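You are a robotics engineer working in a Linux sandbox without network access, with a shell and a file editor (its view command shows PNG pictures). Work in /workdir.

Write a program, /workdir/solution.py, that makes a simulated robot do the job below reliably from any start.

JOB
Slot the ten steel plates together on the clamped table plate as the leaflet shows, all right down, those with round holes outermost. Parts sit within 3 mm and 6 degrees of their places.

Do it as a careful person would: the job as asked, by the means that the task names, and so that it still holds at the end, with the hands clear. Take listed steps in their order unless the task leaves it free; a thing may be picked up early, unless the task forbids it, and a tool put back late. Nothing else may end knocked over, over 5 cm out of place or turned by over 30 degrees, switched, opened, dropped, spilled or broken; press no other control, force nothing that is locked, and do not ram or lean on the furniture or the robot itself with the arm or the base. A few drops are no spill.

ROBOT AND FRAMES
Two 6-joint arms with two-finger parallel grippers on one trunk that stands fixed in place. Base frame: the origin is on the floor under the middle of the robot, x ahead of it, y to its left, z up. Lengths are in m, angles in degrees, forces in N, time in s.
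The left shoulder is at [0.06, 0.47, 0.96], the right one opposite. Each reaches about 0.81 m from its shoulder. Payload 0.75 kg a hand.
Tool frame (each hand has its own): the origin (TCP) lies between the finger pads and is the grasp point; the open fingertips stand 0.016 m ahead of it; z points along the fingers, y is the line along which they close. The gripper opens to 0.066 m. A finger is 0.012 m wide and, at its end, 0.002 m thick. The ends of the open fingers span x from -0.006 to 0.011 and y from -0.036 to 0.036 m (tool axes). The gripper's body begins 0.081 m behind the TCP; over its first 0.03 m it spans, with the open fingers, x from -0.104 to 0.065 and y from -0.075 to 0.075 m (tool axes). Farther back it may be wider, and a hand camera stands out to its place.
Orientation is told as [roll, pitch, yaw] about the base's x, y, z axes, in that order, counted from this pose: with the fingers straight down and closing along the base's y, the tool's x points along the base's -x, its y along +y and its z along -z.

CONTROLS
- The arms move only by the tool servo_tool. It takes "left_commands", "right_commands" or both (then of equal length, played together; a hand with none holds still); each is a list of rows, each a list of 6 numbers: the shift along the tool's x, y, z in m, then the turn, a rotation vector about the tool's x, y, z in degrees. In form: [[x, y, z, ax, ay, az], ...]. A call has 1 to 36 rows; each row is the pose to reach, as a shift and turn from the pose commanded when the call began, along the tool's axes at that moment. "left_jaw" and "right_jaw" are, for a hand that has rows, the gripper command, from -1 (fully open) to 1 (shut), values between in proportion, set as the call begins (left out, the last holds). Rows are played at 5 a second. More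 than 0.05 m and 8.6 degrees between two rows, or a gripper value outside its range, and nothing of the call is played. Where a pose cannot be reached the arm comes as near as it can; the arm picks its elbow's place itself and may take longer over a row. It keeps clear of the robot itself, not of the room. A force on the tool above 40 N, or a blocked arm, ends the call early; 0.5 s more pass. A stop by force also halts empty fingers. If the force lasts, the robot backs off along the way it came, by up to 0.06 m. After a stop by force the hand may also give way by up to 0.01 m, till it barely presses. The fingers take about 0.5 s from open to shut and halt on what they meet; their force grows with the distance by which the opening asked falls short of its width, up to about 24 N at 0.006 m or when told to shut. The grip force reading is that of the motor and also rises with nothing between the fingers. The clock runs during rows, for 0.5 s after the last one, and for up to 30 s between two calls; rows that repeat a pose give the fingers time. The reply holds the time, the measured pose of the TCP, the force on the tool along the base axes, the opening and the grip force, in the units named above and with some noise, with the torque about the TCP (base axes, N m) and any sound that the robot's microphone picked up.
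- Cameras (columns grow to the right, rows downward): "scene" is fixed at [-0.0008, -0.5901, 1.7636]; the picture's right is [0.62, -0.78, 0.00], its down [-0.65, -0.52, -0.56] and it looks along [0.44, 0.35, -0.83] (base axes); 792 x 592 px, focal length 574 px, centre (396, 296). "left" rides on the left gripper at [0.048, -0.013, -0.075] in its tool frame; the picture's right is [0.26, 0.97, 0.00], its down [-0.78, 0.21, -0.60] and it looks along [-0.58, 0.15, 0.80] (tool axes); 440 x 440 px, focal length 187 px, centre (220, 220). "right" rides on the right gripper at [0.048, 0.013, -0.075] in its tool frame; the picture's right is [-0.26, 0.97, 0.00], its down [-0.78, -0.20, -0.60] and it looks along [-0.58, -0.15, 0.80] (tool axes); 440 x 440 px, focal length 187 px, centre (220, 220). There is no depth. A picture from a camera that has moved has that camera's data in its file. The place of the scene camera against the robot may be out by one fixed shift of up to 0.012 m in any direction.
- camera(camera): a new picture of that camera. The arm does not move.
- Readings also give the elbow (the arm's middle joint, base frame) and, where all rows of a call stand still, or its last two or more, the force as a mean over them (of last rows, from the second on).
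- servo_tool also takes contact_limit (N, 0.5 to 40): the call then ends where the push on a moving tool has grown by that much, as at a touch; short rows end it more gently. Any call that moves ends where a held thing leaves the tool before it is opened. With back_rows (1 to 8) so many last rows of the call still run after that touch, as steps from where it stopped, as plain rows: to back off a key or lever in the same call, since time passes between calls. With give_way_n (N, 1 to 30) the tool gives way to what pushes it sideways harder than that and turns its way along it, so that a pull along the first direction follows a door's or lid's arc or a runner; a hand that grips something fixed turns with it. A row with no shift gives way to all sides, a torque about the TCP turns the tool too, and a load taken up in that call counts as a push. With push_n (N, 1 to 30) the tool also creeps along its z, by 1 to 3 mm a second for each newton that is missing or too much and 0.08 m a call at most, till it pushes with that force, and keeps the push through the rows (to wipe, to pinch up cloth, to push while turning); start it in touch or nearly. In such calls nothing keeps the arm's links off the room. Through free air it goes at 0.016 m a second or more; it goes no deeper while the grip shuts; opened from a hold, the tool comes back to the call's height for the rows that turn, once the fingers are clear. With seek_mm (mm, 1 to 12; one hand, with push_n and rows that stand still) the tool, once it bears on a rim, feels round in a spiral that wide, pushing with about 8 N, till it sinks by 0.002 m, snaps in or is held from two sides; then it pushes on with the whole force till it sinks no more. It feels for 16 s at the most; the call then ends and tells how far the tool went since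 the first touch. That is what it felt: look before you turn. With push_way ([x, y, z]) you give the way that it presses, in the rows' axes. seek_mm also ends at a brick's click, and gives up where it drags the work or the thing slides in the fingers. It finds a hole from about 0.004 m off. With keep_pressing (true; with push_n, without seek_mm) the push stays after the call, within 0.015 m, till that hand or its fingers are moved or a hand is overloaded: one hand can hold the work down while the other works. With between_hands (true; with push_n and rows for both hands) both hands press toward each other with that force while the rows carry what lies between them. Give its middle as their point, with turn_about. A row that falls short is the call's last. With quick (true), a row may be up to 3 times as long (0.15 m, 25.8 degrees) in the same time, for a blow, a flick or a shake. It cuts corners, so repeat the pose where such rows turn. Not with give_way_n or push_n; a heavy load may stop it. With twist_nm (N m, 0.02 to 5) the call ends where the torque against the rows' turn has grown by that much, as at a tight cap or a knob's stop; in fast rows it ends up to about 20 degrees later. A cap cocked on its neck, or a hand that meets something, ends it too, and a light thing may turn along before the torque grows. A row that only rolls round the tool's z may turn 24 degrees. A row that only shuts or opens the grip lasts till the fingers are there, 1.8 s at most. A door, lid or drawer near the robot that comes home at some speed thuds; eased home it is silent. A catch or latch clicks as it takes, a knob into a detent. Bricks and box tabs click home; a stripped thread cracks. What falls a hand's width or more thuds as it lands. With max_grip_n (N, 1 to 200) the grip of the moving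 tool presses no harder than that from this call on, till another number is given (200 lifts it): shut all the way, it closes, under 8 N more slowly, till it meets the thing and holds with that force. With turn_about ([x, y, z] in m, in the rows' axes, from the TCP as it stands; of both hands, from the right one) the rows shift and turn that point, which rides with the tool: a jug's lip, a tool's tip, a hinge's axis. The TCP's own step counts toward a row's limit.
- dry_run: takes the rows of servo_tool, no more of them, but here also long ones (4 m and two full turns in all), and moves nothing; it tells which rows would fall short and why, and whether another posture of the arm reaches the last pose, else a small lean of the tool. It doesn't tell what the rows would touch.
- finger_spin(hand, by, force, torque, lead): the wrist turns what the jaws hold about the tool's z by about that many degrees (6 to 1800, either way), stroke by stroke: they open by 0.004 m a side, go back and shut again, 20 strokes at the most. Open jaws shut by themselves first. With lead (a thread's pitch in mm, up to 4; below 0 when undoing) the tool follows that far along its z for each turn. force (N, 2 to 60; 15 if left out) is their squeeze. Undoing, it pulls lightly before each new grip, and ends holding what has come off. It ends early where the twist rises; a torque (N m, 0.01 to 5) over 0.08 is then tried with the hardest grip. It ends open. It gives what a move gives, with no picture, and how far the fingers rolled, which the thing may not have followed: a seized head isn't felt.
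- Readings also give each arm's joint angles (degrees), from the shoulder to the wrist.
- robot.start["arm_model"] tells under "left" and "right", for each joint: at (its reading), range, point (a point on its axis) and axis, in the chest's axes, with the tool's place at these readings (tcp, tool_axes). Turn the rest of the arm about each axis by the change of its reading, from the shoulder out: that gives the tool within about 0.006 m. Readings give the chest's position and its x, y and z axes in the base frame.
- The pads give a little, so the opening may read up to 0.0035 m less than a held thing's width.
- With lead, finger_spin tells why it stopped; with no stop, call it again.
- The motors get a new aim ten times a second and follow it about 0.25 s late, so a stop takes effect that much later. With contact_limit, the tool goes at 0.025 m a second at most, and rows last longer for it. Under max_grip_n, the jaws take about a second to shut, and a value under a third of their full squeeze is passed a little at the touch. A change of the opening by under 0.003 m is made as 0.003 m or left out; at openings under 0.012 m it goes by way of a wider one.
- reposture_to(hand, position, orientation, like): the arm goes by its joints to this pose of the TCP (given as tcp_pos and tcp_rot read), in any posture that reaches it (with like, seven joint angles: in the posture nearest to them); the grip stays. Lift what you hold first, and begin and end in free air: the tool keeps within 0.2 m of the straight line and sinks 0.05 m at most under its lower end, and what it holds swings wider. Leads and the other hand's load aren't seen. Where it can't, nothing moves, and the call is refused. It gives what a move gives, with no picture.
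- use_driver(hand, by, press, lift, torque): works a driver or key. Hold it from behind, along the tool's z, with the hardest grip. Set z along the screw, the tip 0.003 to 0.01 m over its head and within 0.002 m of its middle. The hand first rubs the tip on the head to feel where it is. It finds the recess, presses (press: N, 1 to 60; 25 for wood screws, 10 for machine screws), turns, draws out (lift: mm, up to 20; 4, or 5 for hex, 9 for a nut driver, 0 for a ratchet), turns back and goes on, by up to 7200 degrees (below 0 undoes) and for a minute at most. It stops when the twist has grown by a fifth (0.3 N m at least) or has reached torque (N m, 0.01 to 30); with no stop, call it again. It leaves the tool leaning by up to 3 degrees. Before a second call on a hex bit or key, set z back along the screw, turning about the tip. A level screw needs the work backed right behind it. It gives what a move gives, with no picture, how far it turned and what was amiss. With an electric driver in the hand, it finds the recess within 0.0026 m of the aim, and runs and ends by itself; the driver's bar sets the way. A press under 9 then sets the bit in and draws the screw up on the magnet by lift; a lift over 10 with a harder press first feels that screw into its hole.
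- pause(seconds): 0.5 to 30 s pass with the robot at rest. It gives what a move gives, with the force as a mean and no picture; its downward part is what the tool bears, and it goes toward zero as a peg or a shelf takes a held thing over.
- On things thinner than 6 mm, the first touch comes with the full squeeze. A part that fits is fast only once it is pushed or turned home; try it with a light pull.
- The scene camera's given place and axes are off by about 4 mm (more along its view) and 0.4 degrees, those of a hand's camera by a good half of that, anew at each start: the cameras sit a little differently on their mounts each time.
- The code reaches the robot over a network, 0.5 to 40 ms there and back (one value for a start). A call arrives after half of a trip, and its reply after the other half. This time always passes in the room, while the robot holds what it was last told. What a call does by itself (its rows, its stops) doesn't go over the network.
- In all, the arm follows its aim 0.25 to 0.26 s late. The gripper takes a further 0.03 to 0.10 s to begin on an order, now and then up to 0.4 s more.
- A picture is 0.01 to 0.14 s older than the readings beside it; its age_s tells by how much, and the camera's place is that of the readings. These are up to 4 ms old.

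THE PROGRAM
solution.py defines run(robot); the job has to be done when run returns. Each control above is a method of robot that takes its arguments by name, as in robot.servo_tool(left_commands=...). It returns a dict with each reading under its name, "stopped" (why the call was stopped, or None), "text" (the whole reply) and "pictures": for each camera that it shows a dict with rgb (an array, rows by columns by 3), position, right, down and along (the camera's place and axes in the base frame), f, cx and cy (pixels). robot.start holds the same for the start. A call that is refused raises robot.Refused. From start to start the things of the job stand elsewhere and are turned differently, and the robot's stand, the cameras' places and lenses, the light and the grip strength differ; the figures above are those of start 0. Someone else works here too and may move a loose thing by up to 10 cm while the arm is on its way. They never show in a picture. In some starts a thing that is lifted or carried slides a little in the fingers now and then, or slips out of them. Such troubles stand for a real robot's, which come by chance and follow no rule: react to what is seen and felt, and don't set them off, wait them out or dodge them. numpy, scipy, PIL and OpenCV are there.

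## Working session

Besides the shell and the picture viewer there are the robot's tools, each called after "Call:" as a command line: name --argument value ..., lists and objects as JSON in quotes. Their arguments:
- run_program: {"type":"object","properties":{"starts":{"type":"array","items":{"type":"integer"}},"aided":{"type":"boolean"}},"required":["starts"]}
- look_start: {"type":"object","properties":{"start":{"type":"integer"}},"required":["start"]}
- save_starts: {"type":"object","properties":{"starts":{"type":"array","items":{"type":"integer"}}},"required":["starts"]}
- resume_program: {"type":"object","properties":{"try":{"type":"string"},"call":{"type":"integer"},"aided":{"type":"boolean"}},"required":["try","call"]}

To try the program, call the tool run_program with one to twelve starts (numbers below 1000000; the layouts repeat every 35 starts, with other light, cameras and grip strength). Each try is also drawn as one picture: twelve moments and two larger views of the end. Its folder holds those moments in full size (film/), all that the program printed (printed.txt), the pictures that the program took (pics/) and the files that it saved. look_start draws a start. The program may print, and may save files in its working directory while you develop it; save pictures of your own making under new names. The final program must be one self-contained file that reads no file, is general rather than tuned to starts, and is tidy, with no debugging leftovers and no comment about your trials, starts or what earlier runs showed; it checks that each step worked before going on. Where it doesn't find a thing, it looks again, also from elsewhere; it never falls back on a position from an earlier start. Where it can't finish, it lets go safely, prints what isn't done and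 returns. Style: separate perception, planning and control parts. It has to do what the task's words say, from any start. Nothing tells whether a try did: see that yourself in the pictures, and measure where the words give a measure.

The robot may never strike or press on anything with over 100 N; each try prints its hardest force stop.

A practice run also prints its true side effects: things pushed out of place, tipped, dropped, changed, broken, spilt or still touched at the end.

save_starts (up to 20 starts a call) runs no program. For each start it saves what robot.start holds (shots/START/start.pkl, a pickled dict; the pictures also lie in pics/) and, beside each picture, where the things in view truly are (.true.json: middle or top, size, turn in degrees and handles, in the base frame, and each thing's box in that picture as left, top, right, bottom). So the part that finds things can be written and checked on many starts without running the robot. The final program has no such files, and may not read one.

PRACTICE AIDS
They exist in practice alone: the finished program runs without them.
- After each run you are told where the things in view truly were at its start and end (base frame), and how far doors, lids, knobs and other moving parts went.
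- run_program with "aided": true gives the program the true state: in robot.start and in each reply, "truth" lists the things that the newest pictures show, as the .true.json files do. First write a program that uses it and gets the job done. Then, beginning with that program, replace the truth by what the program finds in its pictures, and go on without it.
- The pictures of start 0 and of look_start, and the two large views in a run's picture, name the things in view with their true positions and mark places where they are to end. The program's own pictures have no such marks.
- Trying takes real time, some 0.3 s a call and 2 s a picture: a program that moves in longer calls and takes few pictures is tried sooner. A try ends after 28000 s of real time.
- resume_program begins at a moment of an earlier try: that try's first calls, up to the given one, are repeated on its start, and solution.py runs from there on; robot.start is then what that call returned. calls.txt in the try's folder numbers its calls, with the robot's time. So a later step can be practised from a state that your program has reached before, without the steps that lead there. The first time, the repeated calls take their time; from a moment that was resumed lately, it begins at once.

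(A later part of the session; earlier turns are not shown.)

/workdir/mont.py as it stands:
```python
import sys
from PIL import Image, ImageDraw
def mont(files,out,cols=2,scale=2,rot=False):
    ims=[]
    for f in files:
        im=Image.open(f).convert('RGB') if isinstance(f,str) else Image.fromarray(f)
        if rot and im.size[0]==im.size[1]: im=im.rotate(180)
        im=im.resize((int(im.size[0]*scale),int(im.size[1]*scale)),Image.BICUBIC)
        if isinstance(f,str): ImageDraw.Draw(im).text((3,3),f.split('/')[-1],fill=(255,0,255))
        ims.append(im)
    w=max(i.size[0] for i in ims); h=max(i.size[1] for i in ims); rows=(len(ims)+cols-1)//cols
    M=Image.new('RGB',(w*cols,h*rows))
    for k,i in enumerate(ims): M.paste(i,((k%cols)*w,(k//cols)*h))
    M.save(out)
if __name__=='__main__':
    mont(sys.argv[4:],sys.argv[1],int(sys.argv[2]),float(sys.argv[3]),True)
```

```bash
cd /workdir && sed -n 292,402p runs/029_start25/log.txt | grep -v "^    0.17\|nudge" | cut -c1-200
```

```text
#66 c257  l surprise [-0.9 -1.   0.5 -0.3  0.  -1. ] sup 0.62 r surprise [-0.2  0.1 -0.   0.1 -0.1  0. ] sup 0.64
      plate moved [ 0.6  0.  -0.2  0.3 -0.   0.1] sup [0.59 0.71] off [  0.2   0.7   2.2 -19.7   0.3  -0.3] tabs [[0.9, -3.9], [0.3, -4.3]] ERR [ 0.9  0.3 -0.1] yaw -0.3 tilt 19.7/20
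> let_go c257
PRINT Looking again, since injected before stand_up
> take_stock c258
> retreat c258
> retreat c259
   go l [ 1.2  1.4 -1.7  0.3  0.1  0.7] q [ 40.  35.  78.  27.  34. 116.] F [0.2, -0.4, -6.1] w 0.0136
#67 c266  l surprise [ 2.1  0.5 -1.2 -0.2  0.2 -0.1] sup 0.62 r surprise [-0.2 -0.5 -0.2  0.   0.2 -0. ] sup 0.65
   FAULT [0.51 0.01 0.73] [ 0.  0.  0. -8. -0.  0.]
FINDS_IN False 0.33664828492489773 0.6026342504920327
> find_plates c266
#68 c270  l surprise [ 0.3  2.4 -0.9 -0.5 -0.1  0.2] sup 0.68
#69 c272  l surprise [ 1.   0.1  0.3 -0.1  0.1 -0.3] sup 0.54
#70 c274  l surprise [ 0.1  0.2 -0.1  0.1 -0.   0.1] sup 0.47
#71 c276  l surprise [ 0.  -0.3  0.4 -0.1 -0.   0. ] sup 0.67
#72 c279  r surprise [ 0.1 -1.3 -0.7  0.1 -0.1 -0. ] sup 0.63
#73 c281  r surprise [ 0.1 -0.4  0.7  0.2 -0.1 -0.1] sup 0.59
#74 c283  r surprise [ 0.4  0.6  0.1 -0.2  0.3 -0.1] sup 0.63
SURVEY False table [  3.6   7.3 -28.9   0.    0.    0. ]
#75 c286  l surprise [0.4 4.5 0.5 0.4 0.  0.6] sup 0.62
#76 c288  l surprise [-0.7  1.  -1.6 -0.1  0.2  0. ] sup 0.44
#77 c290 DROPPED VIEW 
#78 c293  r surprise [ 0.4  0.9  0.6  0.5 -0.3  0.4] sup 0.68
#79 c295  r surprise [ 0.1  1.  -0.2  0.4 -1.  -0. ] sup 0.61
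#80 c297  r surprise [ 0.1  0.5 -0.6  0.4  0.4  0.1] sup 0.65
SURVEY False table [  3.6   7.3 -28.9   0.    0.    0. ]
#81 c300  l surprise [ 0.4  1.  -0.2 -0.6 -0.4 -0.3] sup 0.60
#82 c302  l surprise [-0.7  2.8  0.3  0.5  0.1  0.2] sup 0.57
#83 c304 DROPPED VIEW 
#84 c306  l surprise [ 0.9  0.  -0.1  0.2  0.3 -0. ] sup 0.67
#85 c309  r surprise [-0.9  0.9 -0.6  0.9  0.2  0.5] sup 0.57
#86 c311  r surprise [ 0.5  1.  -0.6  0.8 -0.5  0.2] sup 0.64
#87 c313  r surprise [-0.3 -0.3  0.8 -0.8 -0.4  0.2] sup 0.70
#88 c315  r surprise [ 0.3 -1.4  0.4  0.1 -0.4 -0.1] sup 0.72
SURVEY True table [  3.6   7.3 -28.9   0.    0.    0. ]
    0.27 True  [494.3   6.1 754.7] yaw 90.1 holes 0.22 [0.28 0.21 0.26 0.   0.   0.24 0.   0.33 0.   0.33 0.   0.   0.43 0.4  0.   0.42 0.4  0.   0.  ]
#89 c320  l surprise [ 0.7 -0.3  0.   0.  -0.1 -0.4] sup 0.57 r surprise [ 0.2 -0.2  0.   0.1  0.2  0.1] sup 0.60
> straighten c320
#90 c322  l surprise [ 0.2 -0.1  0.1  0.   0.1 -0.1] sup 0.58 r surprise [ 0.9  0.5 -0.2  0.2 -0.1  0. ] sup 0.61
> retreat c322
> retreat c323
=== plate [0.5  0.01 0.73] to [0.51 0.01 0.73] call 324
> reach_for c324
   go l [ 1.1  0.4 -0.2  0.   0.2  0.2] q [ 36.  46.  66.  38.  49. 114.] F [2.9, -1.1, 2.9] w 0.0198
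#91 c327  l surprise [ 0.8  2.7 -2.8 -0.7  0.2  0. ] sup 0.62
      plate moved [-0.6  2.6  0.4 -0.7 -0.3 -0.2] sup [0.44] off [ 0.4 13.3  0.9 -4.3 -0.3 -0.1] tabs [[14.9, -5.6], [14.8, -5.0]] ERR [-6.   0.3 -0.2] yaw -0.1 tilt 4.3/20
   go l [ 0.8  1.3 -1.8 -0.3  0.1 -0. ] q [ 37.  47.  68.  38.  46. 112.] F [-0.7, 1.9, 2.1] w 0.0198
#92 c329  l surprise [-0.   0.4  0.5  0.1  0.  -0.1] sup 0.63
      plate moved [-0.3  0.4 -0.3 -0.1 -0.1  0.1] sup [0.43] off [ 0.1 13.7  0.5 -4.4 -0.4 -0. ] tabs [[15.2, -6.0], [15.2, -5.3]] ERR [-6.4 -0.  -0.6] yaw -0.0 tilt 4.5/20
   go l [ 0.9  0.9 -1.5 -0.1 -0.1  0.1] q [ 37.  49.  68.  39.  43. 110.] F [1.2, -0.7, 3.4] w 0.0198
> close_on c330
#93 c332 GLANCE [ 0.   1.3  0.   0.1  0.  -0.2] sup 0.45
> carry c332
   go l [ 2.4  1.   0.3 -0.4 -0.3  0.7] q [ 35.  49.  62.  38.  52. 114.] F [1.1, -1.4, -8.4] w 0.0038
#94 c334 GLANCE [-2.  -0.3 -3.3  0.1  0.7  0.4] sup 0.45
   go l [ 3.3 -1.2  6.  -0.6 -0.4  0.4] q [ 34.  49.  54.  37.  62. 120.] F [-5.0, 1.7, -7.5] w 0.0038
#95 c336 GLANCE [-2.2 -0.3 -3.7  0.2  1.   0.3] sup 0.50
   go l [ 1.7 -0.4 -0.3 -0.3 -0.1  0.4] q [ 34.  49.  55.  37.  61. 119.] F [4.8, -3.0, -1.6] w 0.0038
   go l [ 3.4 -0.4  3.5 -0.5 -0.4  0.5] q [ 34.  49.  54.  37.  60. 119.] F [-2.2, 1.5, -7.8] w 0.0038
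#96 c341  l surprise [ 0.1  0.9 -2.1 -0.1 -0.1  0.3] sup 0.61 r surprise [-0.5 -0.3 -0.2 -0.   0.2 -0. ] sup 0.72
      plate moved [-1.6  0.1  0.5  0.2  2.7 -0.2] sup [0.65 0.65] off [-1.5 -5.6 72.6  1.1  3.3  0.8] tabs [[-4.3, 69.5], [-2.7, 63.7]] ERR [ 0.  -0.2 -0.5] yaw -0.1 tilt 3.5/4
> set_down c341
   go l [-0.5  0.9 -2.3 -0.1  0.1  0.2] q [ 36.  49.  63.  34.  48. 115.] F [6.3, -3.0, -2.0] w 0.0038
#97 c344  l surprise [ 0.2  1.   0.5 -0.2  0.2 -0.3] sup 0.61 r surprise [-0.   0.4 -0.3  0.1 -0.2  0.1] sup 0.66
      plate moved [-0.2  0.5  0.1  0.4 -0.1 -0.1] sup [0.65 0.75] off [ 1.6 -0.6 20.6 -4.8  0.2  0. ] tabs [[0.9, 14.6], [0.9, 14.3]] ERR [-0.2 -0.3 -0.5] yaw -0.0 tilt 4.8/5
   go l [ 1.1  2.2 -2.  -0.2 -0.2  0.1] q [ 37.  49.  65.  34.  45. 114.] F [5.4, -3.6, -2.7] w 0.0038
> creep c345
   go l [-0.   0.3 -1.4  0.1 -0.  -0.1] q [ 37.  49.  67.  34.  43. 113.] F [1.0, -0.5, 3.7] w 0.0038
> drag_in c351
> creep c351
   go l [-0.1 -1.  -1.9 -0.  -0.4  0.1] q [ 37.  49.  68.  34.  41. 113.] F [6.2, -4.5, 0.3] w 0.0038
#98 c358  l surprise [ 0.6  1.3  0.9 -0.2  0.2 -0.2] sup 0.59 r surprise [-0.   0.1 -0.2 -0.  -0.1 -0. ] sup 0.66
      plate moved [ 0.2  0.2 -0.5 -0.1 -0.4  0.1] sup [0.6  0.75] off [ 0.4  0.6  1.4 -8.2 -0.2  0.1] tabs [[1.6, -5.0], [1.8, -4.6]] ERR [0.2 0.3 0.2] yaw 0.1 tilt 8.2/8
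> let_go c358
> stand_up c359
   go l [ 0.2  0.9 -1.7 -0.2 -0.1  0.3] q [ 37.  49.  68.  35.  38. 111.] F [-1.4, 0.7, 0.7] w 0.0128
#99 c362  l surprise [-0.1  0.   0.4 -0.1  0.  -0.2] sup 0.66 r surprise [-0.   0.1  0.1 -0.   0.  -0. ] sup 0.66
      plate moved [ 0.3 -1.  -0.5 15.   0.1 -0. ] sup [0.65 0.74] off [ 0.3  0.4  0.1  1.   0.1 -0. ] tabs [[2.5, -5.8], [2.5, -5.9]] ERR [-0.   0.3  0.1] yaw -0.0 tilt 1.0/1
> withdraw c362
   go l [ 1.1  2.1 -1.8 -0.1 -0.1  0.3] q [ 37.  45.  67.  32.  42. 114.] F [0.8, -0.4, -5.0] w 0.0168
> straighten c363
#100 c365  l surprise [ 0.8  0.2  0.5  0.2  0.1 -0. ] sup 0.66 r surprise [ 0.3  0.2  0.1 -0.   0.1 -0. ] sup 0.68
   go l [ 1.2  0.7 -1.2 -0.  -0.   0.2] q [ 37.  42.  64.  29.  48. 119.] F [0.5, -1.1, -5.1] w 0.0168
```

Call:
run_program --starts '[9,10,11]' --aided true

```text
start 9: the program ran to its end; ended at 2581 s after 726 calls; force stops 4, the hardest at 40 N; side effects: none; picture: runs/030_start9/film.png
truly, at the start (base frame, m): long holed plate middle [0.606, 0.31, 0.77], turned -90.0 degrees; long plain rib middle [0.502, 0.31, 0.77], turned -90.0 degrees; long plain rib middle [0.658, 0.31, 0.77], turned -90.0 degrees; long holed plate middle [0.554, 0.31, 0.77], turned -90.0 degrees; short holed plate middle [0.58, -0.277, 0.773], turned 0.0 degrees; short plain rib middle [0.58, -0.185, 0.773], turned 0.0 degrees; short plain rib middle [0.58, -0.231, 0.773], turned 0.0 degrees; short plain rib middle [0.58, -0.323, 0.773], turned 0.0 degrees; short plain rib middle [0.58, -0.415, 0.773], turned 0.0 degrees; short holed plate middle [0.58, -0.369, 0.773], turned 0.0 degrees; green tray middle [0.6, -0.625, 0.757], turned -90.0 degrees
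truly, at the end (base frame, m): long holed plate middle [0.505, 0.005, 0.776], turned -90.0 degrees; long plain rib middle [0.605, 0.005, 0.776], turned -90.0 degrees; long plain rib middle [0.555, 0.005, 0.776], turned -90.0 degrees; long holed plate middle [0.655, 0.005, 0.776], turned -90.0 degrees; short holed plate middle [0.58, -0.277, 0.773], turned 0.0 degrees; short plain rib middle [0.58, -0.185, 0.773], turned 0.0 degrees; short plain rib middle [0.58, -0.231, 0.773], turned 0.0 degrees; short plain rib middle [0.58, 0.08, 0.779], turned 0.0 degrees; short plain rib middle [0.58, -0.07, 0.779], turned 0.0 degrees; short holed plate middle [0.58, -0.369, 0.773], turned 0.0 degrees
Looking again, since a plate slid in the left hand
Once more, since the left arm was stopped: stopped in row 2 (left hand): the force on the tool passed its limit at 40 N (the readings are from after the stop); the commanded pose is now the measured one
Once more, since the left arm was stopped: stopped in row 2 (left hand): the force on the tool passed its limit at 40 N (the readings are from after the stop); the commanded pose is now the measured one
Looking again, since the left arm was stopped: stopped in row 4 (left hand): the force on the tool passed its limit at 40 N (the readings are from after the stop); the commanded pose is now the measured one
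Looking again, since a plate slid in the left hand
Looking again, since a plate slid in the left hand
Looking again, since a plate slid in the right hand
Looking again, since a plate slid in the left hand
Not done: 4 plates are not slotted in, and 0 are not right down.

start 10: the program ran to its end; ended at 1279 s after 586 calls; force stops 0; side effects: none; picture: runs/030_start10/film.png
truly, at the start (base frame, m): long holed plate middle [0.606, 0.31, 0.77], turned -90.0 degrees; long plain rib middle [0.502, 0.31, 0.77], turned -90.0 degrees; long plain rib middle [0.658, 0.31, 0.77], turned -90.0 degrees; long holed plate middle [0.554, 0.31, 0.77], turned -90.0 degrees; short holed plate middle [0.58, -0.277, 0.773], turned 0.0 degrees; short plain rib middle [0.58, -0.185, 0.773], turned 0.0 degrees; short plain rib middle [0.58, -0.231, 0.773], turned 0.0 degrees; short plain rib middle [0.58, -0.323, 0.773], turned 0.0 degrees; short plain rib middle [0.58, -0.415, 0.773], turned 0.0 degrees; short holed plate middle [0.58, -0.369, 0.773], turned 0.0 degrees; green tray middle [0.6, -0.625, 0.757], turned -90.0 degrees
truly, at the end (base frame, m): long holed plate middle [0.655, 0.005, 0.776], turned -90.0 degrees; long plain rib middle [0.555, 0.005, 0.776], turned -90.0 degrees; long plain rib middle [0.605, 0.005, 0.776], turned -90.0 degrees; long holed plate middle [0.505, 0.005, 0.776], turned -90.0 degrees; short holed plate middle [0.58, -0.277, 0.773], turned 0.0 degrees; short plain rib middle [0.58, -0.185, 0.773], turned 0.0 degrees; short plain rib middle [0.58, -0.231, 0.773], turned 0.0 degrees; short plain rib middle [0.581, 0.08, 0.779], turned 0.0 degrees; short plain rib middle [0.58, -0.07, 0.779], turned 0.0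 degrees; short holed plate middle [0.58, -0.369, 0.773], turned 0.0 degrees
Looking again, since a plate slid in the left hand
Looking again, since a plate slid in the left hand
Looking again, since a plate slid in the left hand
Looking again, since a plate slid in the right hand
Looking again, since a plate slid in the left hand
Not done: 4 plates are not slotted in, and 0 are not right down.

start 11: the program ran to its end; ended at 2254 s after 571 calls; force stops 2, the hardest at 40 N; side effects: none; picture: runs/030_start11/film.png
truly, at the start (base frame, m): long holed plate middle [0.606, 0.31, 0.77], turned -90.0 degrees; long plain rib middle [0.502, 0.31, 0.77], turned -90.0 degrees; long plain rib middle [0.658, 0.31, 0.77], turned -90.0 degrees; long holed plate middle [0.554, 0.31, 0.77], turned -90.0 degrees; short holed plate middle [0.58, -0.277, 0.773], turned 0.0 degrees; short plain rib middle [0.58, -0.185, 0.773], turned 0.0 degrees; short plain rib middle [0.58, -0.231, 0.773], turned 0.0 degrees; short plain rib middle [0.58, -0.323, 0.773], turned 0.0 degrees; short plain rib middle [0.58, -0.415, 0.773], turned 0.0 degrees; short holed plate middle [0.58, -0.369, 0.773], turned 0.0 degrees
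truly, at the end (base frame, m): long holed plate middle [0.655, 0.005, 0.776], turned -90.0 degrees; long plain rib middle [0.605, 0.005, 0.776], turned -90.0 degrees; long plain rib middle [0.555, 0.005, 0.776], turned -90.0 degrees; long holed plate middle [0.505, 0.005, 0.776], turned -90.0 degrees; short holed plate middle [0.58, -0.277, 0.773], turned 0.0 degrees; short plain rib middle [0.58, -0.185, 0.773], turned 0.0 degrees; short plain rib middle [0.58, -0.231, 0.773], turned 0.0 degrees; short plain rib middle [0.58, -0.323, 0.773], turned 0.0 degrees; short plain rib middle [0.584, -0.418, 0.773], turned 0.0 degrees; short holed plate middle [0.58, -0.369, 0.773], turned 0.0 degrees
Looking again, since a plate slid in the left hand
Looking again, since a plate slid in the left hand
Once more, since the left arm was stopped: stopped in row 10 (left hand): the force on the tool passed its limit at 40 N (the readings are from after the stop); the commanded pose is now the measured one
Once more, since the left arm was stopped: stopped in row 4 (left hand): the force on the tool passed its limit at 40 N (the readings are from after the stop); the commanded pose is now the measured one
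Looking again, since a plate slid in the left hand
Looking again, since a plate slid in the right hand
Looking again, since the right hand has no good grip on a plate
Looking again, since the right hand has no good grip on a plate
Giving up, since the right hand has no good grip on a plate
Not done: 6 plates are not slotted in, and 0 are not right down.
```

```bash
cd /workdir && f() { grep -v "^left_[^tw]\|^right_\|nudge\|^left_tcp_rot\|^left_width" | cut -c1-190; }; n=$(grep -n STOPPED runs/030_start9/log.txt | head -1 | cut -d: -f1); sed -n "$((n-32)),$((n+62))p" runs/030_start9/log.txt | grep -v "^    0.17" | f
```

```text
#19 c60  r surprise [ 0.1  4.4 -2.2 -0.2 -0.1 -0.6] sup 0.43
#20 c62  r surprise [ 0.8 -0.1  0.3  0.   0.2 -0.1] sup 0.51
SURVEY True table [-1.7  1.4 -1.2  0.   0.   0.2]
    0.27 True  [553.3 310.1 748.5] yaw 90.1 holes 0.65 [0.58 0.64 0.61 0.61 0.   0.   0.   0.  ]
    0.27 False  [501.4 310.  748.3] yaw 90.1 holes 0.04 [0.51 0.56 0.53 0.45 0.   0.   0.   0.  ]
    0.27 True  [605.5 310.3 748.3] yaw 90.1 holes 0.60 [0.59 0.65 0.61 0.59 0.27 0.   0.   0.  ]
    0.27 False  [657.  312.7 748. ] yaw 90.1 holes 0.07 [0.38 0.38 0.44 0.4  0.37 0.   0.   0.  ]
#21 c67  l surprise [-0.   1.  -1.5  0.3  0.8  0.2] sup 0.59 r surprise [-0.4 -0.3 -0.3  0.1 -0.1 -0. ] sup 0.59
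> straighten c67
#22 c69  l surprise [ 0.2  0.   0.  -0.   0.1 -0. ] sup 0.59 r surprise [ 0.3  0.5 -0.5  0.1 -0.2 -0. ] sup 0.61
> retreat c69
> retreat c70
=== plate [0.65 0.31 0.75] to [0.6  0.01 0.75] call 71
> reach_for c71
   go l [ 1.6  1.2  1.6  0.1 -0.1  0. ] q [ 3. 62. 35. 31. 78. 85.] F [-9.0, 0.8, 1.4] w 0.0202
#23 c74  l surprise [-0.5 -0.  -0.1  0.1 -0.   0. ] sup 0.58
      plate moved [ 0.1  0.   0.6 -0.3 -0.   0.1] sup [0.63] off [307.8 -51.9  -5.4  -0.3  -0.1   0.2] tabs [[-50.1, -11.5], [-49.8, -11.4]] ERR [-1.2  0.8  0.6] yaw 0.2 tilt 0.4/0
   go l [-0.2  0.6  1.6 -0.1 -0.1  0.1] q [ 3. 63. 38. 31. 76. 84.] F [-8.7, 0.8, 2.6] w 0.0202
#24 c76  l surprise [ 0.4 -0.1  0.4 -0.1  0.1 -0. ] sup 0.57
      plate moved [-0.1 -0.2  0.4 -0.   0.  -0. ] sup [0.68] off [307.7 -52.2  -5.   -0.4  -0.    0.2] tabs [[-50.3, -11.0], [-50.1, -11.0]] ERR [-1.   0.7  1. ] yaw 0.2 tilt 0.4/0
   go l [ 0.9  0.6  2.3 -0.2 -0.4  0. ] q [ 3. 65. 37. 32. 75. 83.] F [-7.4, 0.8, 2.9] w 0.0202
> close_on c77
#25 c79 GLANCE [-0.  -0.3  0.  -0.4  0.  -0. ] sup 0.45
> carry c79
   go l [ -2.3   1.  -24.8   0.3   1.5  -0.1] q [ 4. 64. 37. 31. 77. 84.] F [24.3, -1.8, -16.7] w 0.004
#26 c81 GLANCE [ 0.   0.1  1.6  0.3 -1.1 -0.1] sup 0.46
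   STOPPED call 82 time_s: 286.7
left_tcp_pos: [0.6554, 0.3339, 0.8071]
left_wrist_force: [-17.3, -0.1, -2.6]
PRINT Once more, since the left arm was stopped: stopped in row 2 (left hand): the force on the tool passed its limit at 40 N (the readings are from after the stop); the commanded pose is no
> carry c82
   go l [ -1.9  -2.1 -18.   -0.7   1.8  -0.1] q [ 3. 64. 35. 31. 80. 86.] F [23.6, -1.6, -15.7] w 0.0036
#27 c84 GLANCE [ 0.2  0.1  0.9  0.2 -1.6  0. ] sup 0.47
   STOPPED call 85 time_s: 290.1
left_tcp_pos: [0.6528, 0.3332, 0.8211]
left_wrist_force: [-19.3, 0.8, -2.9]
PRINT Once more, since the left arm was stopped: stopped in row 2 (left hand): the force on the tool passed its limit at 40 N (the readings are from after the stop); the commanded pose is no
> carry c85
   STOPPED call 86 time_s: 291.4
left_tcp_pos: [0.649, 0.3346, 0.8166]
left_wrist_force: [-18.0, 0.8, -2.8]
PRINT Looking again, since the left arm was stopped: stopped in row 4 (left hand): the force on the tool passed its limit at 40 N (the readings are from after the stop); the commanded pose i
> take_stock c86
> put_back c86
> carry c86
   STOPPED call 87 time_s: 292.7
left_tcp_pos: [0.6466, 0.3355, 0.8132]
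left_wrist_force: [-3.7, -0.2, -2.5]
> let_go c88
> withdraw c89
   go l [ 2.8 -2.8 13.1 -0.7 -1.5  0.1] q [ 3. 61. 33. 31. 84. 88.] F [0.1, -0.6, -5.2] w 0.0166
> retreat c90
   go l [ 2.1  0.2 15.3 -0.1 -1.9  0.1] q [ 3. 57. 31. 31. 87. 90.] F [21.9, -1.1, -0.2] w 0.0166
```

```bash
cd /workdir && f() { grep -v "^left_[^tw]\|^right_\|nudge\|^left_tcp_rot\|^left_width" | cut -c1-190; }; n=$(grep -n STOPPED runs/030_start11/log.txt | head -1 | cut -d: -f1); sed -n "$((n-27)),$((n+32))p" runs/030_start11/log.txt | grep -v "^    0.17" | f; echo ......; grep -n -B12 -m1 "no good grip" runs/030_start11/log.txt | f
```

```text
#75 c229  l surprise [-0.3  0.1 -0.4  0.   0.1  0. ] sup 0.61 r surprise [ 0.1 -0.8 -0.3  0.1 -0.  -0.1] sup 0.70
> straighten c229
#76 c231  l surprise [-0.   0.  -0.1 -0.  -0.  -0. ] sup 0.61 r surprise [ 0.6  0.8  0.4  0.2 -0.3  0.2] sup 0.70
> retreat c231
> retreat c232
=== plate [0.65 0.3  0.75] to [ 0.55 -0.    0.74] call 233
> reach_for c233
   go l [-4.2  1.1 -3.9  0.   0.6  0.2] q [ 3. 59. 41. 33. 78. 89.] F [-11.2, 0.0, 1.3] w 0.0202
#77 c236  l surprise [ 0.  -0.6 -0.2  0.2  0.  -0.1] sup 0.55
      plate moved [-0.3 -0.2  0.4 -0.2 -0.   0. ] sup [0.55] off [305.8 -96.9   7.   -0.8  -0.1   0.6] tabs [[-95.4, 1.0], [-94.5, 1.1]] ERR [-0.4  0.7  1. ] yaw 0.6 tilt 0.8/0
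   go l [-0.5  1.1 -3.   0.1  0.2  0.2] q [ 3. 61. 41. 33. 76. 88.] F [-8.2, 0.6, 2.6] w 0.0202
#78 c238  l surprise [-0.1 -0.2  0.4 -0.1 -0.3  0. ] sup 0.57
      plate moved [ 0.   0.   0.5 -0.1  0.1  0.1] sup [0.56] off [305.8 -96.8   7.5  -0.9   0.    0.6] tabs [[-95.5, 1.5], [-94.4, 1.5]] ERR [-0.5  0.8  1.5] yaw 0.6 tilt 0.9/0
   go l [-0.8  0.3 -2.6  0.   0.3 -0. ] q [ 3. 62. 41. 34. 75. 87.] F [3.0, 0.6, 2.9] w 0.0202
> close_on c239
#79 c241 GLANCE [ 0.   0.2  0.  -0.2  0.   0.3] sup 0.57
> carry c241
   go l [ 4.2  0.6  9.4  0.2 -1.3 -0. ] q [ 3. 61. 35. 33. 81. 91.] F [-9.4, 0.2, -6.8] w 0.0037
#80 c243 GLANCE [ 1.5 -0.1 -0.2  0.3  1.9  0.1] sup 0.59
   go l [ 2.4  1.   8.8  0.1 -1.1  0. ] q [ 3. 61. 29. 33. 87. 95.] F [-8.0, 0.2, -7.9] w 0.0037
#81 c245 GLANCE [ 1.6 -0.1 -0.1  0.2  2.   0.1] sup 0.64
   go l [ 0.7 -0.3  1.6 -0.2 -0.2 -0.1] q [ 18.  61.  30.  34.  83. 109.] F [-18.6, 5.4, -4.8] w 0.0037
   STOPPED call 247 time_s: 1394.4
left_tcp_pos: [0.5502, 0.0291, 0.8565]
left_wrist_force: [7.1, -5.0, -2.6]
PRINT Once more, since the left arm was stopped: stopped in row 10 (left hand): the force on the tool passed its limit at 40 N (the readings are from after the stop); the commanded pose is n
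> carry c247
   STOPPED call 248 time_s: 1395.6
left_tcp_pos: [0.5468, 0.0311, 0.8449]
left_wrist_force: [1.8, -1.0, -3.1]
PRINT Once more, since the left arm was stopped: stopped in row 4 (left hand): the force on the tool passed its limit at 40 N (the readings are from after the stop); the commanded pose is no
> carry c248
   go l [-0.  -1.8 -0.2 -0.8 -0.3  0.1] q [ 34.  61.  31.  29.  71. 121.] F [12.2, -9.7, -11.2] w 0.0037
   go l [ 1.2 -1.7 -0.  -0.6 -0.1  0.2] q [ 34.  61.  30.  28.  72. 121.] F [20.0, -14.2, -9.3] w 0.0037
   go l [-0.6 -0.8 -4.5 -0.2  0.2  0.3] q [ 34.  61.  31.  28.  70. 121.] F [18.5, -13.1, -5.9] w 0.0037
   go l [ 1.6 -2.3  9.7 -1.  -0.6  0.3] q [ 35.  60.  30.  28.  69. 121.] F [5.6, -3.7, -9.0] w 0.0037
#82 c255  l surprise [-0.   1.3  0.3 -0.1 -0.  -0.2] sup 0.58 r surprise [-1.5  1.7  0.5  0.3  0.3  0.8] sup 0.69
......
565-    0.17 True  [ 580.2 -277.2  747.9] yaw 179.9 holes 0.57 [0.   0.   0.   0.   0.6  0.61 0.62 0.59]
566-    0.17 False  [ 580.2 -185.2  748. ] yaw 180.0 holes 0.14 [0.46 0.   0.   0.   0.55 0.58 0.46 0.62]
567-    0.17 False  [ 580.2 -323.   748.1] yaw 179.9 holes 0.10 [0.   0.   0.   0.   0.47 0.53 0.56 0.5 ]
568-    0.17 True  [ 580.1 -368.9  747.9] yaw -0.1 holes 0.54 [0.   0.   0.   0.   0.58 0.6  0.66 0.6 ]
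569-    0.17 False  [ 580.3 -231.3  747.9] yaw -0.1 holes 0.07 [0.   0.   0.   0.   0.5  0.64 0.48 0.54]
570-    0.17 False  [ 584.1 -414.6  751.2] yaw -0.2 holes 0.10 [0.   0.   0.   0.   0.31 0.43 0.4  0.44]
571-#145 c503  l surprise [ 0.5 -0.4 -1.   0.4  0.2  0. ] sup 0.56 r surprise [ 0.6 -0.5 -1.2 -0.  -0.  -0.1] sup 0.67
572-> straighten c503
573-#146 c505  l surprise [ 0.1 -0.8 -0.4  0.2  0.   0.1] sup 0.56 r surprise [ 0.5  0.1 -0.4  0.1 -0.1 -0. ] sup 0.66
574-> retreat c505
575-> retreat c506
576-=== plate [ 0.58 -0.42  0.74] to [ 0.58 -0.08  0.74] call 507
577:PRINT Looking again, since the right hand has no good grip on a plate
```

```bash
cd /workdir && python3 mont.py v/a.png 2 1.7 runs/030_start9/f024_left.jpg runs/030_start9/f026_left.jpg runs/030_start11/f143_right.jpg runs/030_start11/f142_right.jpg; grep -n -B14 -A8 "slid in the right" runs/030_start11/log.txt | cut -c1-190; for d in runs/028_start* runs/029_start* runs/030_start*; do grep -m1 -A7 "> carry" $d/log.txt | grep "go l" | sed 's/.*go l \[\(.*\)\] q \[\(.*\)\] F \(.*\) w.*/\1 | \2 | \3/' | awk '{printf "%s %s %s F%s%s%s ; ",$3,$9,$10,$15,$16,$17}'; echo $d; done
```

```text
534-#132 c462  r surprise [-0.1  0.9 -0.2  0.4  0.   0.3] sup 0.70
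535-      plate moved [ 0.1 -0.4  0.5 -0.4  0.  -0.1] sup [0.75] off [  -0.4 -344.7   -4.9    0.1   -0.    -0.3] ERR [-0.5  0.3  1.1] yaw -0.3 tilt 0.1/0
536-   go r [-0.1 -0.6  0.4  0.  -0.2  0.1] q [   5.   28.  110.   -1.   18. -164.] F [2.7, -0.2, 2.7] w 0.0203
537-> close_on c463
538-#133 c465 GLANCE [-0.  -0.2  0.  -0.3 -0.  -0.3] sup 0.76
539-> carry c465
540-   go r [ 0.4  1.6 -1.2  0.1  0.1  0.1] q [   5.   24.  109.    0.   23. -165.] F [-2.3, 0.3, -8.7] w 0.0038
541-#134 c467 GLANCE [-0.2 -0.  -0.1  0.3 -0.3  0.1] sup 0.72
542-   go r [-0.3  0.2 -0.3 -0.  -0.1 -0.2] q [   5.   17.  107.    0.   32. -165.] F [-0.7, -0.1, -8.5] w 0.0038
543-#135 c469 GLANCE [-0.4 -0.  -0.3  0.4  0.5  0.2] sup 0.78
544-   go r [ 2.4  1.6  6.2 -0.1 -0.7  0.5] q [   5.   26.  110.   -0.   19. -165.] F [-1.1, -0.7, 11.8] w 0.0038
545-> let_go c470
546-> withdraw c471
547-   go r [-1.4 -1.1  0.2 -0.2  0.1  0.1] q [   5.   22.  109.    0.   24. -165.] F [-0.6, 0.8, -5.0] w 0.0168
548:PRINT Looking again, since a plate slid in the right hand
549-> take_stock c472
550-> retreat c472
551-> retreat c472
552-   go r [-1.4 -1.2 -0.8 -0.1 -0.  -0.4] q [   5.   15.  107.   -0.   33. -165.] F [0.2, -0.6, -6.0] w 0.0168
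553-#136 c479  l surprise [ 1.9 -1.2 -0.2  0.2 -0.1 -0.2] sup 0.57 r surprise [ 0.3 -0.2 -0.8 -0.   0.1 -0.1] sup 0.66
554-   FAULT [ 0.58 -0.08  0.74] [ 0.   0.   8.  -0.   6.1  0. ]
555-> find_plates c479
556-#137 c483  l surprise [ 0.5 -0.1 -0.9 -0.1 -0.1 -0.2] sup 0.63
-8.3 66. 32. F[-2.7,-0.4,-9.2] ; -5.1 67. 22. F[-3.7,-0.9,-9.8] ; -2.7 67. 22. F[8.3,-2.0,-9.3] ; -1.6 67. 24. F[9.3,-4.9,-1.4] ; runs/028_start15
-4.7 67. 30. F[-1.9,0.0,-8.7] ; 15.1 66. 22. F[13.3,0.1,-2.5] ; -2. 66. 25. F[-18.6,5.5,-4.5] ; -3.9 66. 26. F[-12.6,8.2,-4.1] ; runs/028_start17
3.2 66. 30. F[-9.4,1.2,-7.9] ; -1.3 66. 24. F[-5.3,-0.3,-9.4] ; 5.2 66. 23. F[18.9,-5.1,-5.5] ; -1.9 66. 25. F[11.0,-6.5,-2.7] ; runs/028_start19
-2.9 66. 31. F[-4.3,-0.5,-9.6] ; 3.1 65. 24. F[-7.6,0.2,-7.5] ; 4.6 65. 24. F[-8.6,3.7,-0.7] ; -5.3 66. 26. F[12.4,-7.7,-3.6] ; runs/028_start20
2.4 66. 31. F[-0.8,-0.1,-7.2] ; 3.2 65. 25. F[-7.7,0.2,-8.0] ; -5.7 65. 26. F[10.8,-2.7,-2.6] ; 8.2 66. 24. F[-4.9,3.0,-1.4] ; runs/028_start23
1.7 66. 30. F[-2.8,-0.2,-8.2] ; -7.7 66. 24. F[3.1,-1.0,-9.3] ; 29.1 67. 16. F[-8.9,2.8,-2.8] ; -11.8 69. 22. F[-0.4,0.1,-4.5] ; runs/028_start25
-5.6 67. 30. F[-1.5,-0.5,-9.2] ; -6.4 68. 21. F[-0.6,-0.8,-9.0] ; 6.5 68. 19. F[14.9,-4.2,-4.8] ; 6.5 70. 16. F[-9.7,5.9,-1.7] ; runs/029_start13
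3.8 65. 32. F[-4.1,-0.8,-7.8] ; 9.6 64. 25. F[-7.4,0.3,-6.1] ; -15.1 65. 28. F[1.7,-0.4,-5.9] ; 23.8 64. 24. F[-3.9,2.7,-5.6] ; runs/029_start23
-2.6 66. 32. F[5.0,0.1,-8.3] ; -15.2 66. 27. F[8.1,-0.6,-10.9] ; 28.7 66. 18. F[3.7,-0.4,-0.9] ; -9.2 67. 25. F[-7.7,6.2,-4.2] ; runs/029_start25
1.8 66. 31. F[-2.6,-1.3,-7.8] ; -3.5 66. 36. F[5.3,-0.6,0.3] ; -2. 63. 35. F[-2.6,0.4,-5.0] ; runs/030_start10
16.5 65. 29. F[-13.9,0.1,-5.3] ; 2. 65. 36. F[13.1,2.8,12.3] ; 7.8 62. 34. F[-4.6,-0.3,-3.9] ; runs/030_start11
10.3 65. 31. F[-10.9,0.8,-6.2] ; -5.4 65. 39. F[16.9,1.5,3.3] ; -2. 61. 39. F[0.7,0.6,-5.8] ; runs/030_start9
```

View /workdir/v/a.png

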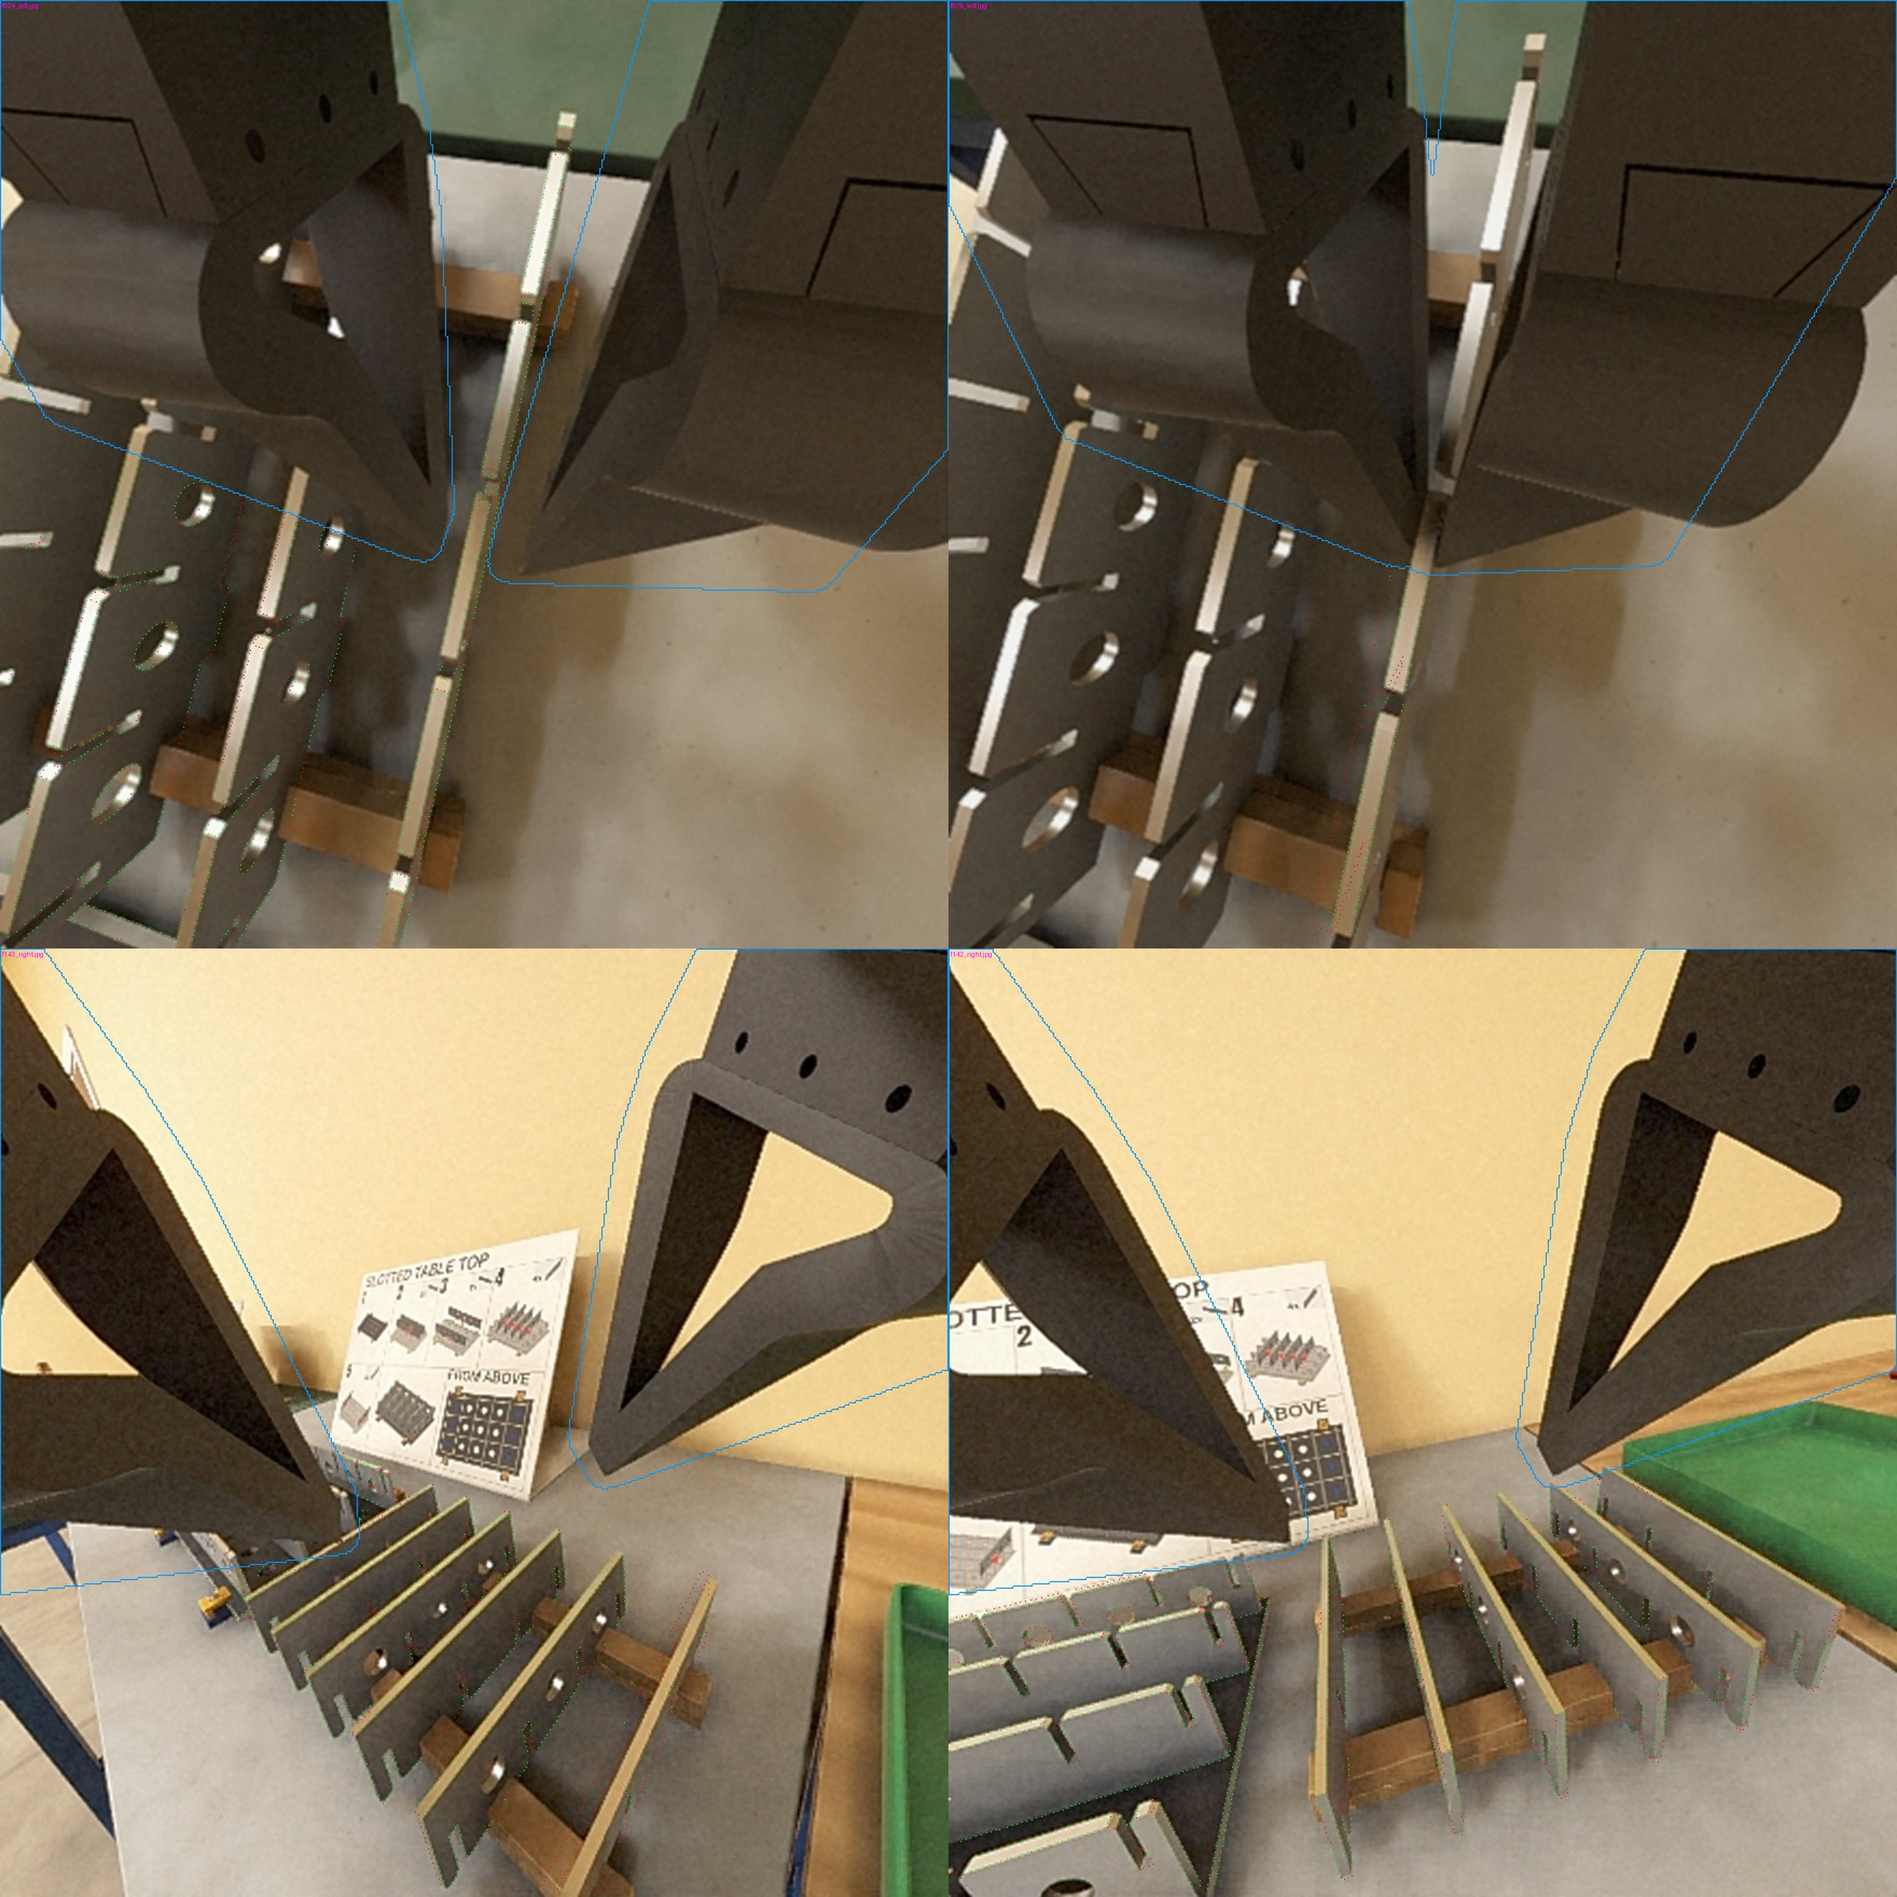

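```bash
cd /workdir && grep -n "SURVEY\|=== plate\|PRINT\|^    0.27 False" runs/030_start11/log.txt | head -30 | cut -c1-200;  grep -n -B9 -m1 "slid in the left" runs/030_start11/log.txt | cut -c1-190
```

```text
10:SURVEY True table [ -2.8  -7.6 -14.2   0.    0.    0.2]
12:    0.27 False  [501.4 310.4 748.2] yaw 90.0 holes 0.03 [0.45 0.52 0.48 0.43 0.   0.   0.   0.  ]
14:    0.27 False  [657.8 310.7 747.5] yaw 90.2 holes 0.07 [0.35 0.33 0.45 0.39 0.39 0.   0.   0.  ]
21:=== plate [0.65 0.3  0.73] to [ 0.6  -0.    0.74] call 23
39:PRINT Looking again, since a plate slid in the left hand
55:SURVEY False table [ -2.8  -7.6 -14.2   0.    0.    0.2]
57:    0.27 False  [501.3 310.1 748. ] yaw 90.1 holes 0.05 [0.43 0.52 0.49 0.42 0.   0.   0.   0.  ]
59:    0.27 False STRAY [657.1 313.2 754.7] yaw 90.4 holes 0.05 [0.36 0.33 0.42 0.44 0.35 0.   0.   0.  ]
72:SURVEY False table [ -2.8  -7.6 -14.2   0.    0.    0.2]
75:    0.27 False  [501.3 310.1 748.1] yaw 90.1 holes 0.05 [0.43 0.53 0.5  0.42 0.   0.   0.   0.   0.53 0.55 0.43 0.   0.   0.  ]
76:    0.27 False STRAY [656.7 312.9 755. ] yaw 90.3 holes 0.04 [0.36 0.34 0.41 0.45 0.26 0.   0.   0.   0.39 0.47 0.47 0.   0.26 0.  ]
91:SURVEY False table [ -2.8  -7.6 -14.2   0.    0.    0.2]
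94:    0.27 False  [501.4 310.2 748.3] yaw 90.1 holes 0.07 [0.44 0.53 0.48 0.41 0.   0.   0.   0.   0.53 0.54 0.44 0.   0.   0.   0.51 0.53 0.51 0.   0.38 0.   0.   0.  ]
95:    0.27 False STRAY [656.7 312.9 755.2] yaw 90.3 holes 0.04 [0.37 0.34 0.41 0.45 0.25 0.   0.   0.   0.4  0.47 0.47 0.   0.28 0.   0.34 0.37 0.47 0.43 0.   0.   0.   0.  ]
107:=== plate [0.5  0.3  0.73] to [ 0.6  -0.    0.74] call 103
164:=== plate [0.65 0.31 0.74] to [ 0.55 -0.    0.74] call 152
184:PRINT Looking again, since a plate slid in the left hand
200:SURVEY False table [ -2.8  -7.6 -14.2   0.    0.    0.2]
203:    0.27 False STRAY [651.4 311.  760.7] yaw 90.6 holes 0.05 [0.41 0.41 0.48 0.45 0.25 0.   0.   0.  ]
216:SURVEY False table [ -2.8  -7.6 -14.2   0.    0.    0.2]
219:    0.27 False STRAY [651.4 311.  760.9] yaw 90.5 holes 0.05 [0.41 0.4  0.47 0.46 0.17 0.   0.   0.   0.46 0.5  0.47 0.   0.3  0.  ]
234:SURVEY False table [ -2.8  -7.6 -14.2   0.    0.    0.2]
237:    0.27 False STRAY [651.7 311.  760.7] yaw 90.5 holes 0.05 [0.4  0.41 0.48 0.45 0.26 0.   0.   0.   0.46 0.51 0.47 0.   0.27 0.   0.33 0.36 0.5  0.47 0.   0.   0.   0.  ]
249:=== plate [0.65 0.3  0.75] to [ 0.55 -0.    0.74] call 233
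278:PRINT Once more, since the left arm was stopped: stopped in row 10 (left hand): the force on the tool passed its limit at 40 N (the readings are from after the stop); the commanded pose is now the
292:PRINT Once more, since the left arm was stopped: stopped in row 4 (left hand): the force on the tool passed its limit at 40 N (the readings are from after the stop); the commanded pose is now the 
348:=== plate [0.6  0.3  0.73] to [ 0.65 -0.    0.74] call 297
369:PRINT Looking again, since a plate slid in the left hand
385:SURVEY True table [ -2.8  -7.6 -14.2   0.    0.    0.2]
399:=== plate [0.6  0.3  0.74] to [ 0.65 -0.    0.74] call 347
30-> close_on c29
31-#10 c31 GLANCE [ 0.  -1.1  0.   0.2 -0.   0.1] sup 0.62
32-> carry c31
33-   go l [ 5.7  1.4 16.5  0.2 -1.7  0.2] q [ 3. 65. 29. 33. 82. 91.] F [-13.9, 0.1, -5.3] w 0.0037
34-#11 c33 GLANCE [ 0.8 -0.1 -1.4 -0.  -2.2  0.4] sup 0.64
35-   go l [-0.3  0.1  2.  -0.7  0.6  0.2] q [ 3. 65. 36. 34. 76. 87.] F [13.1, 2.8, 12.3] w 0.0038
36-> let_go c34
37-> withdraw c35
38-   go l [ 1.8 -0.9  7.8  0.  -0.7 -0.1] q [ 3. 62. 34. 33. 80. 90.] F [-4.6, -0.3, -3.9] w 0.0168
39:PRINT Looking again, since a plate slid in the left hand
```

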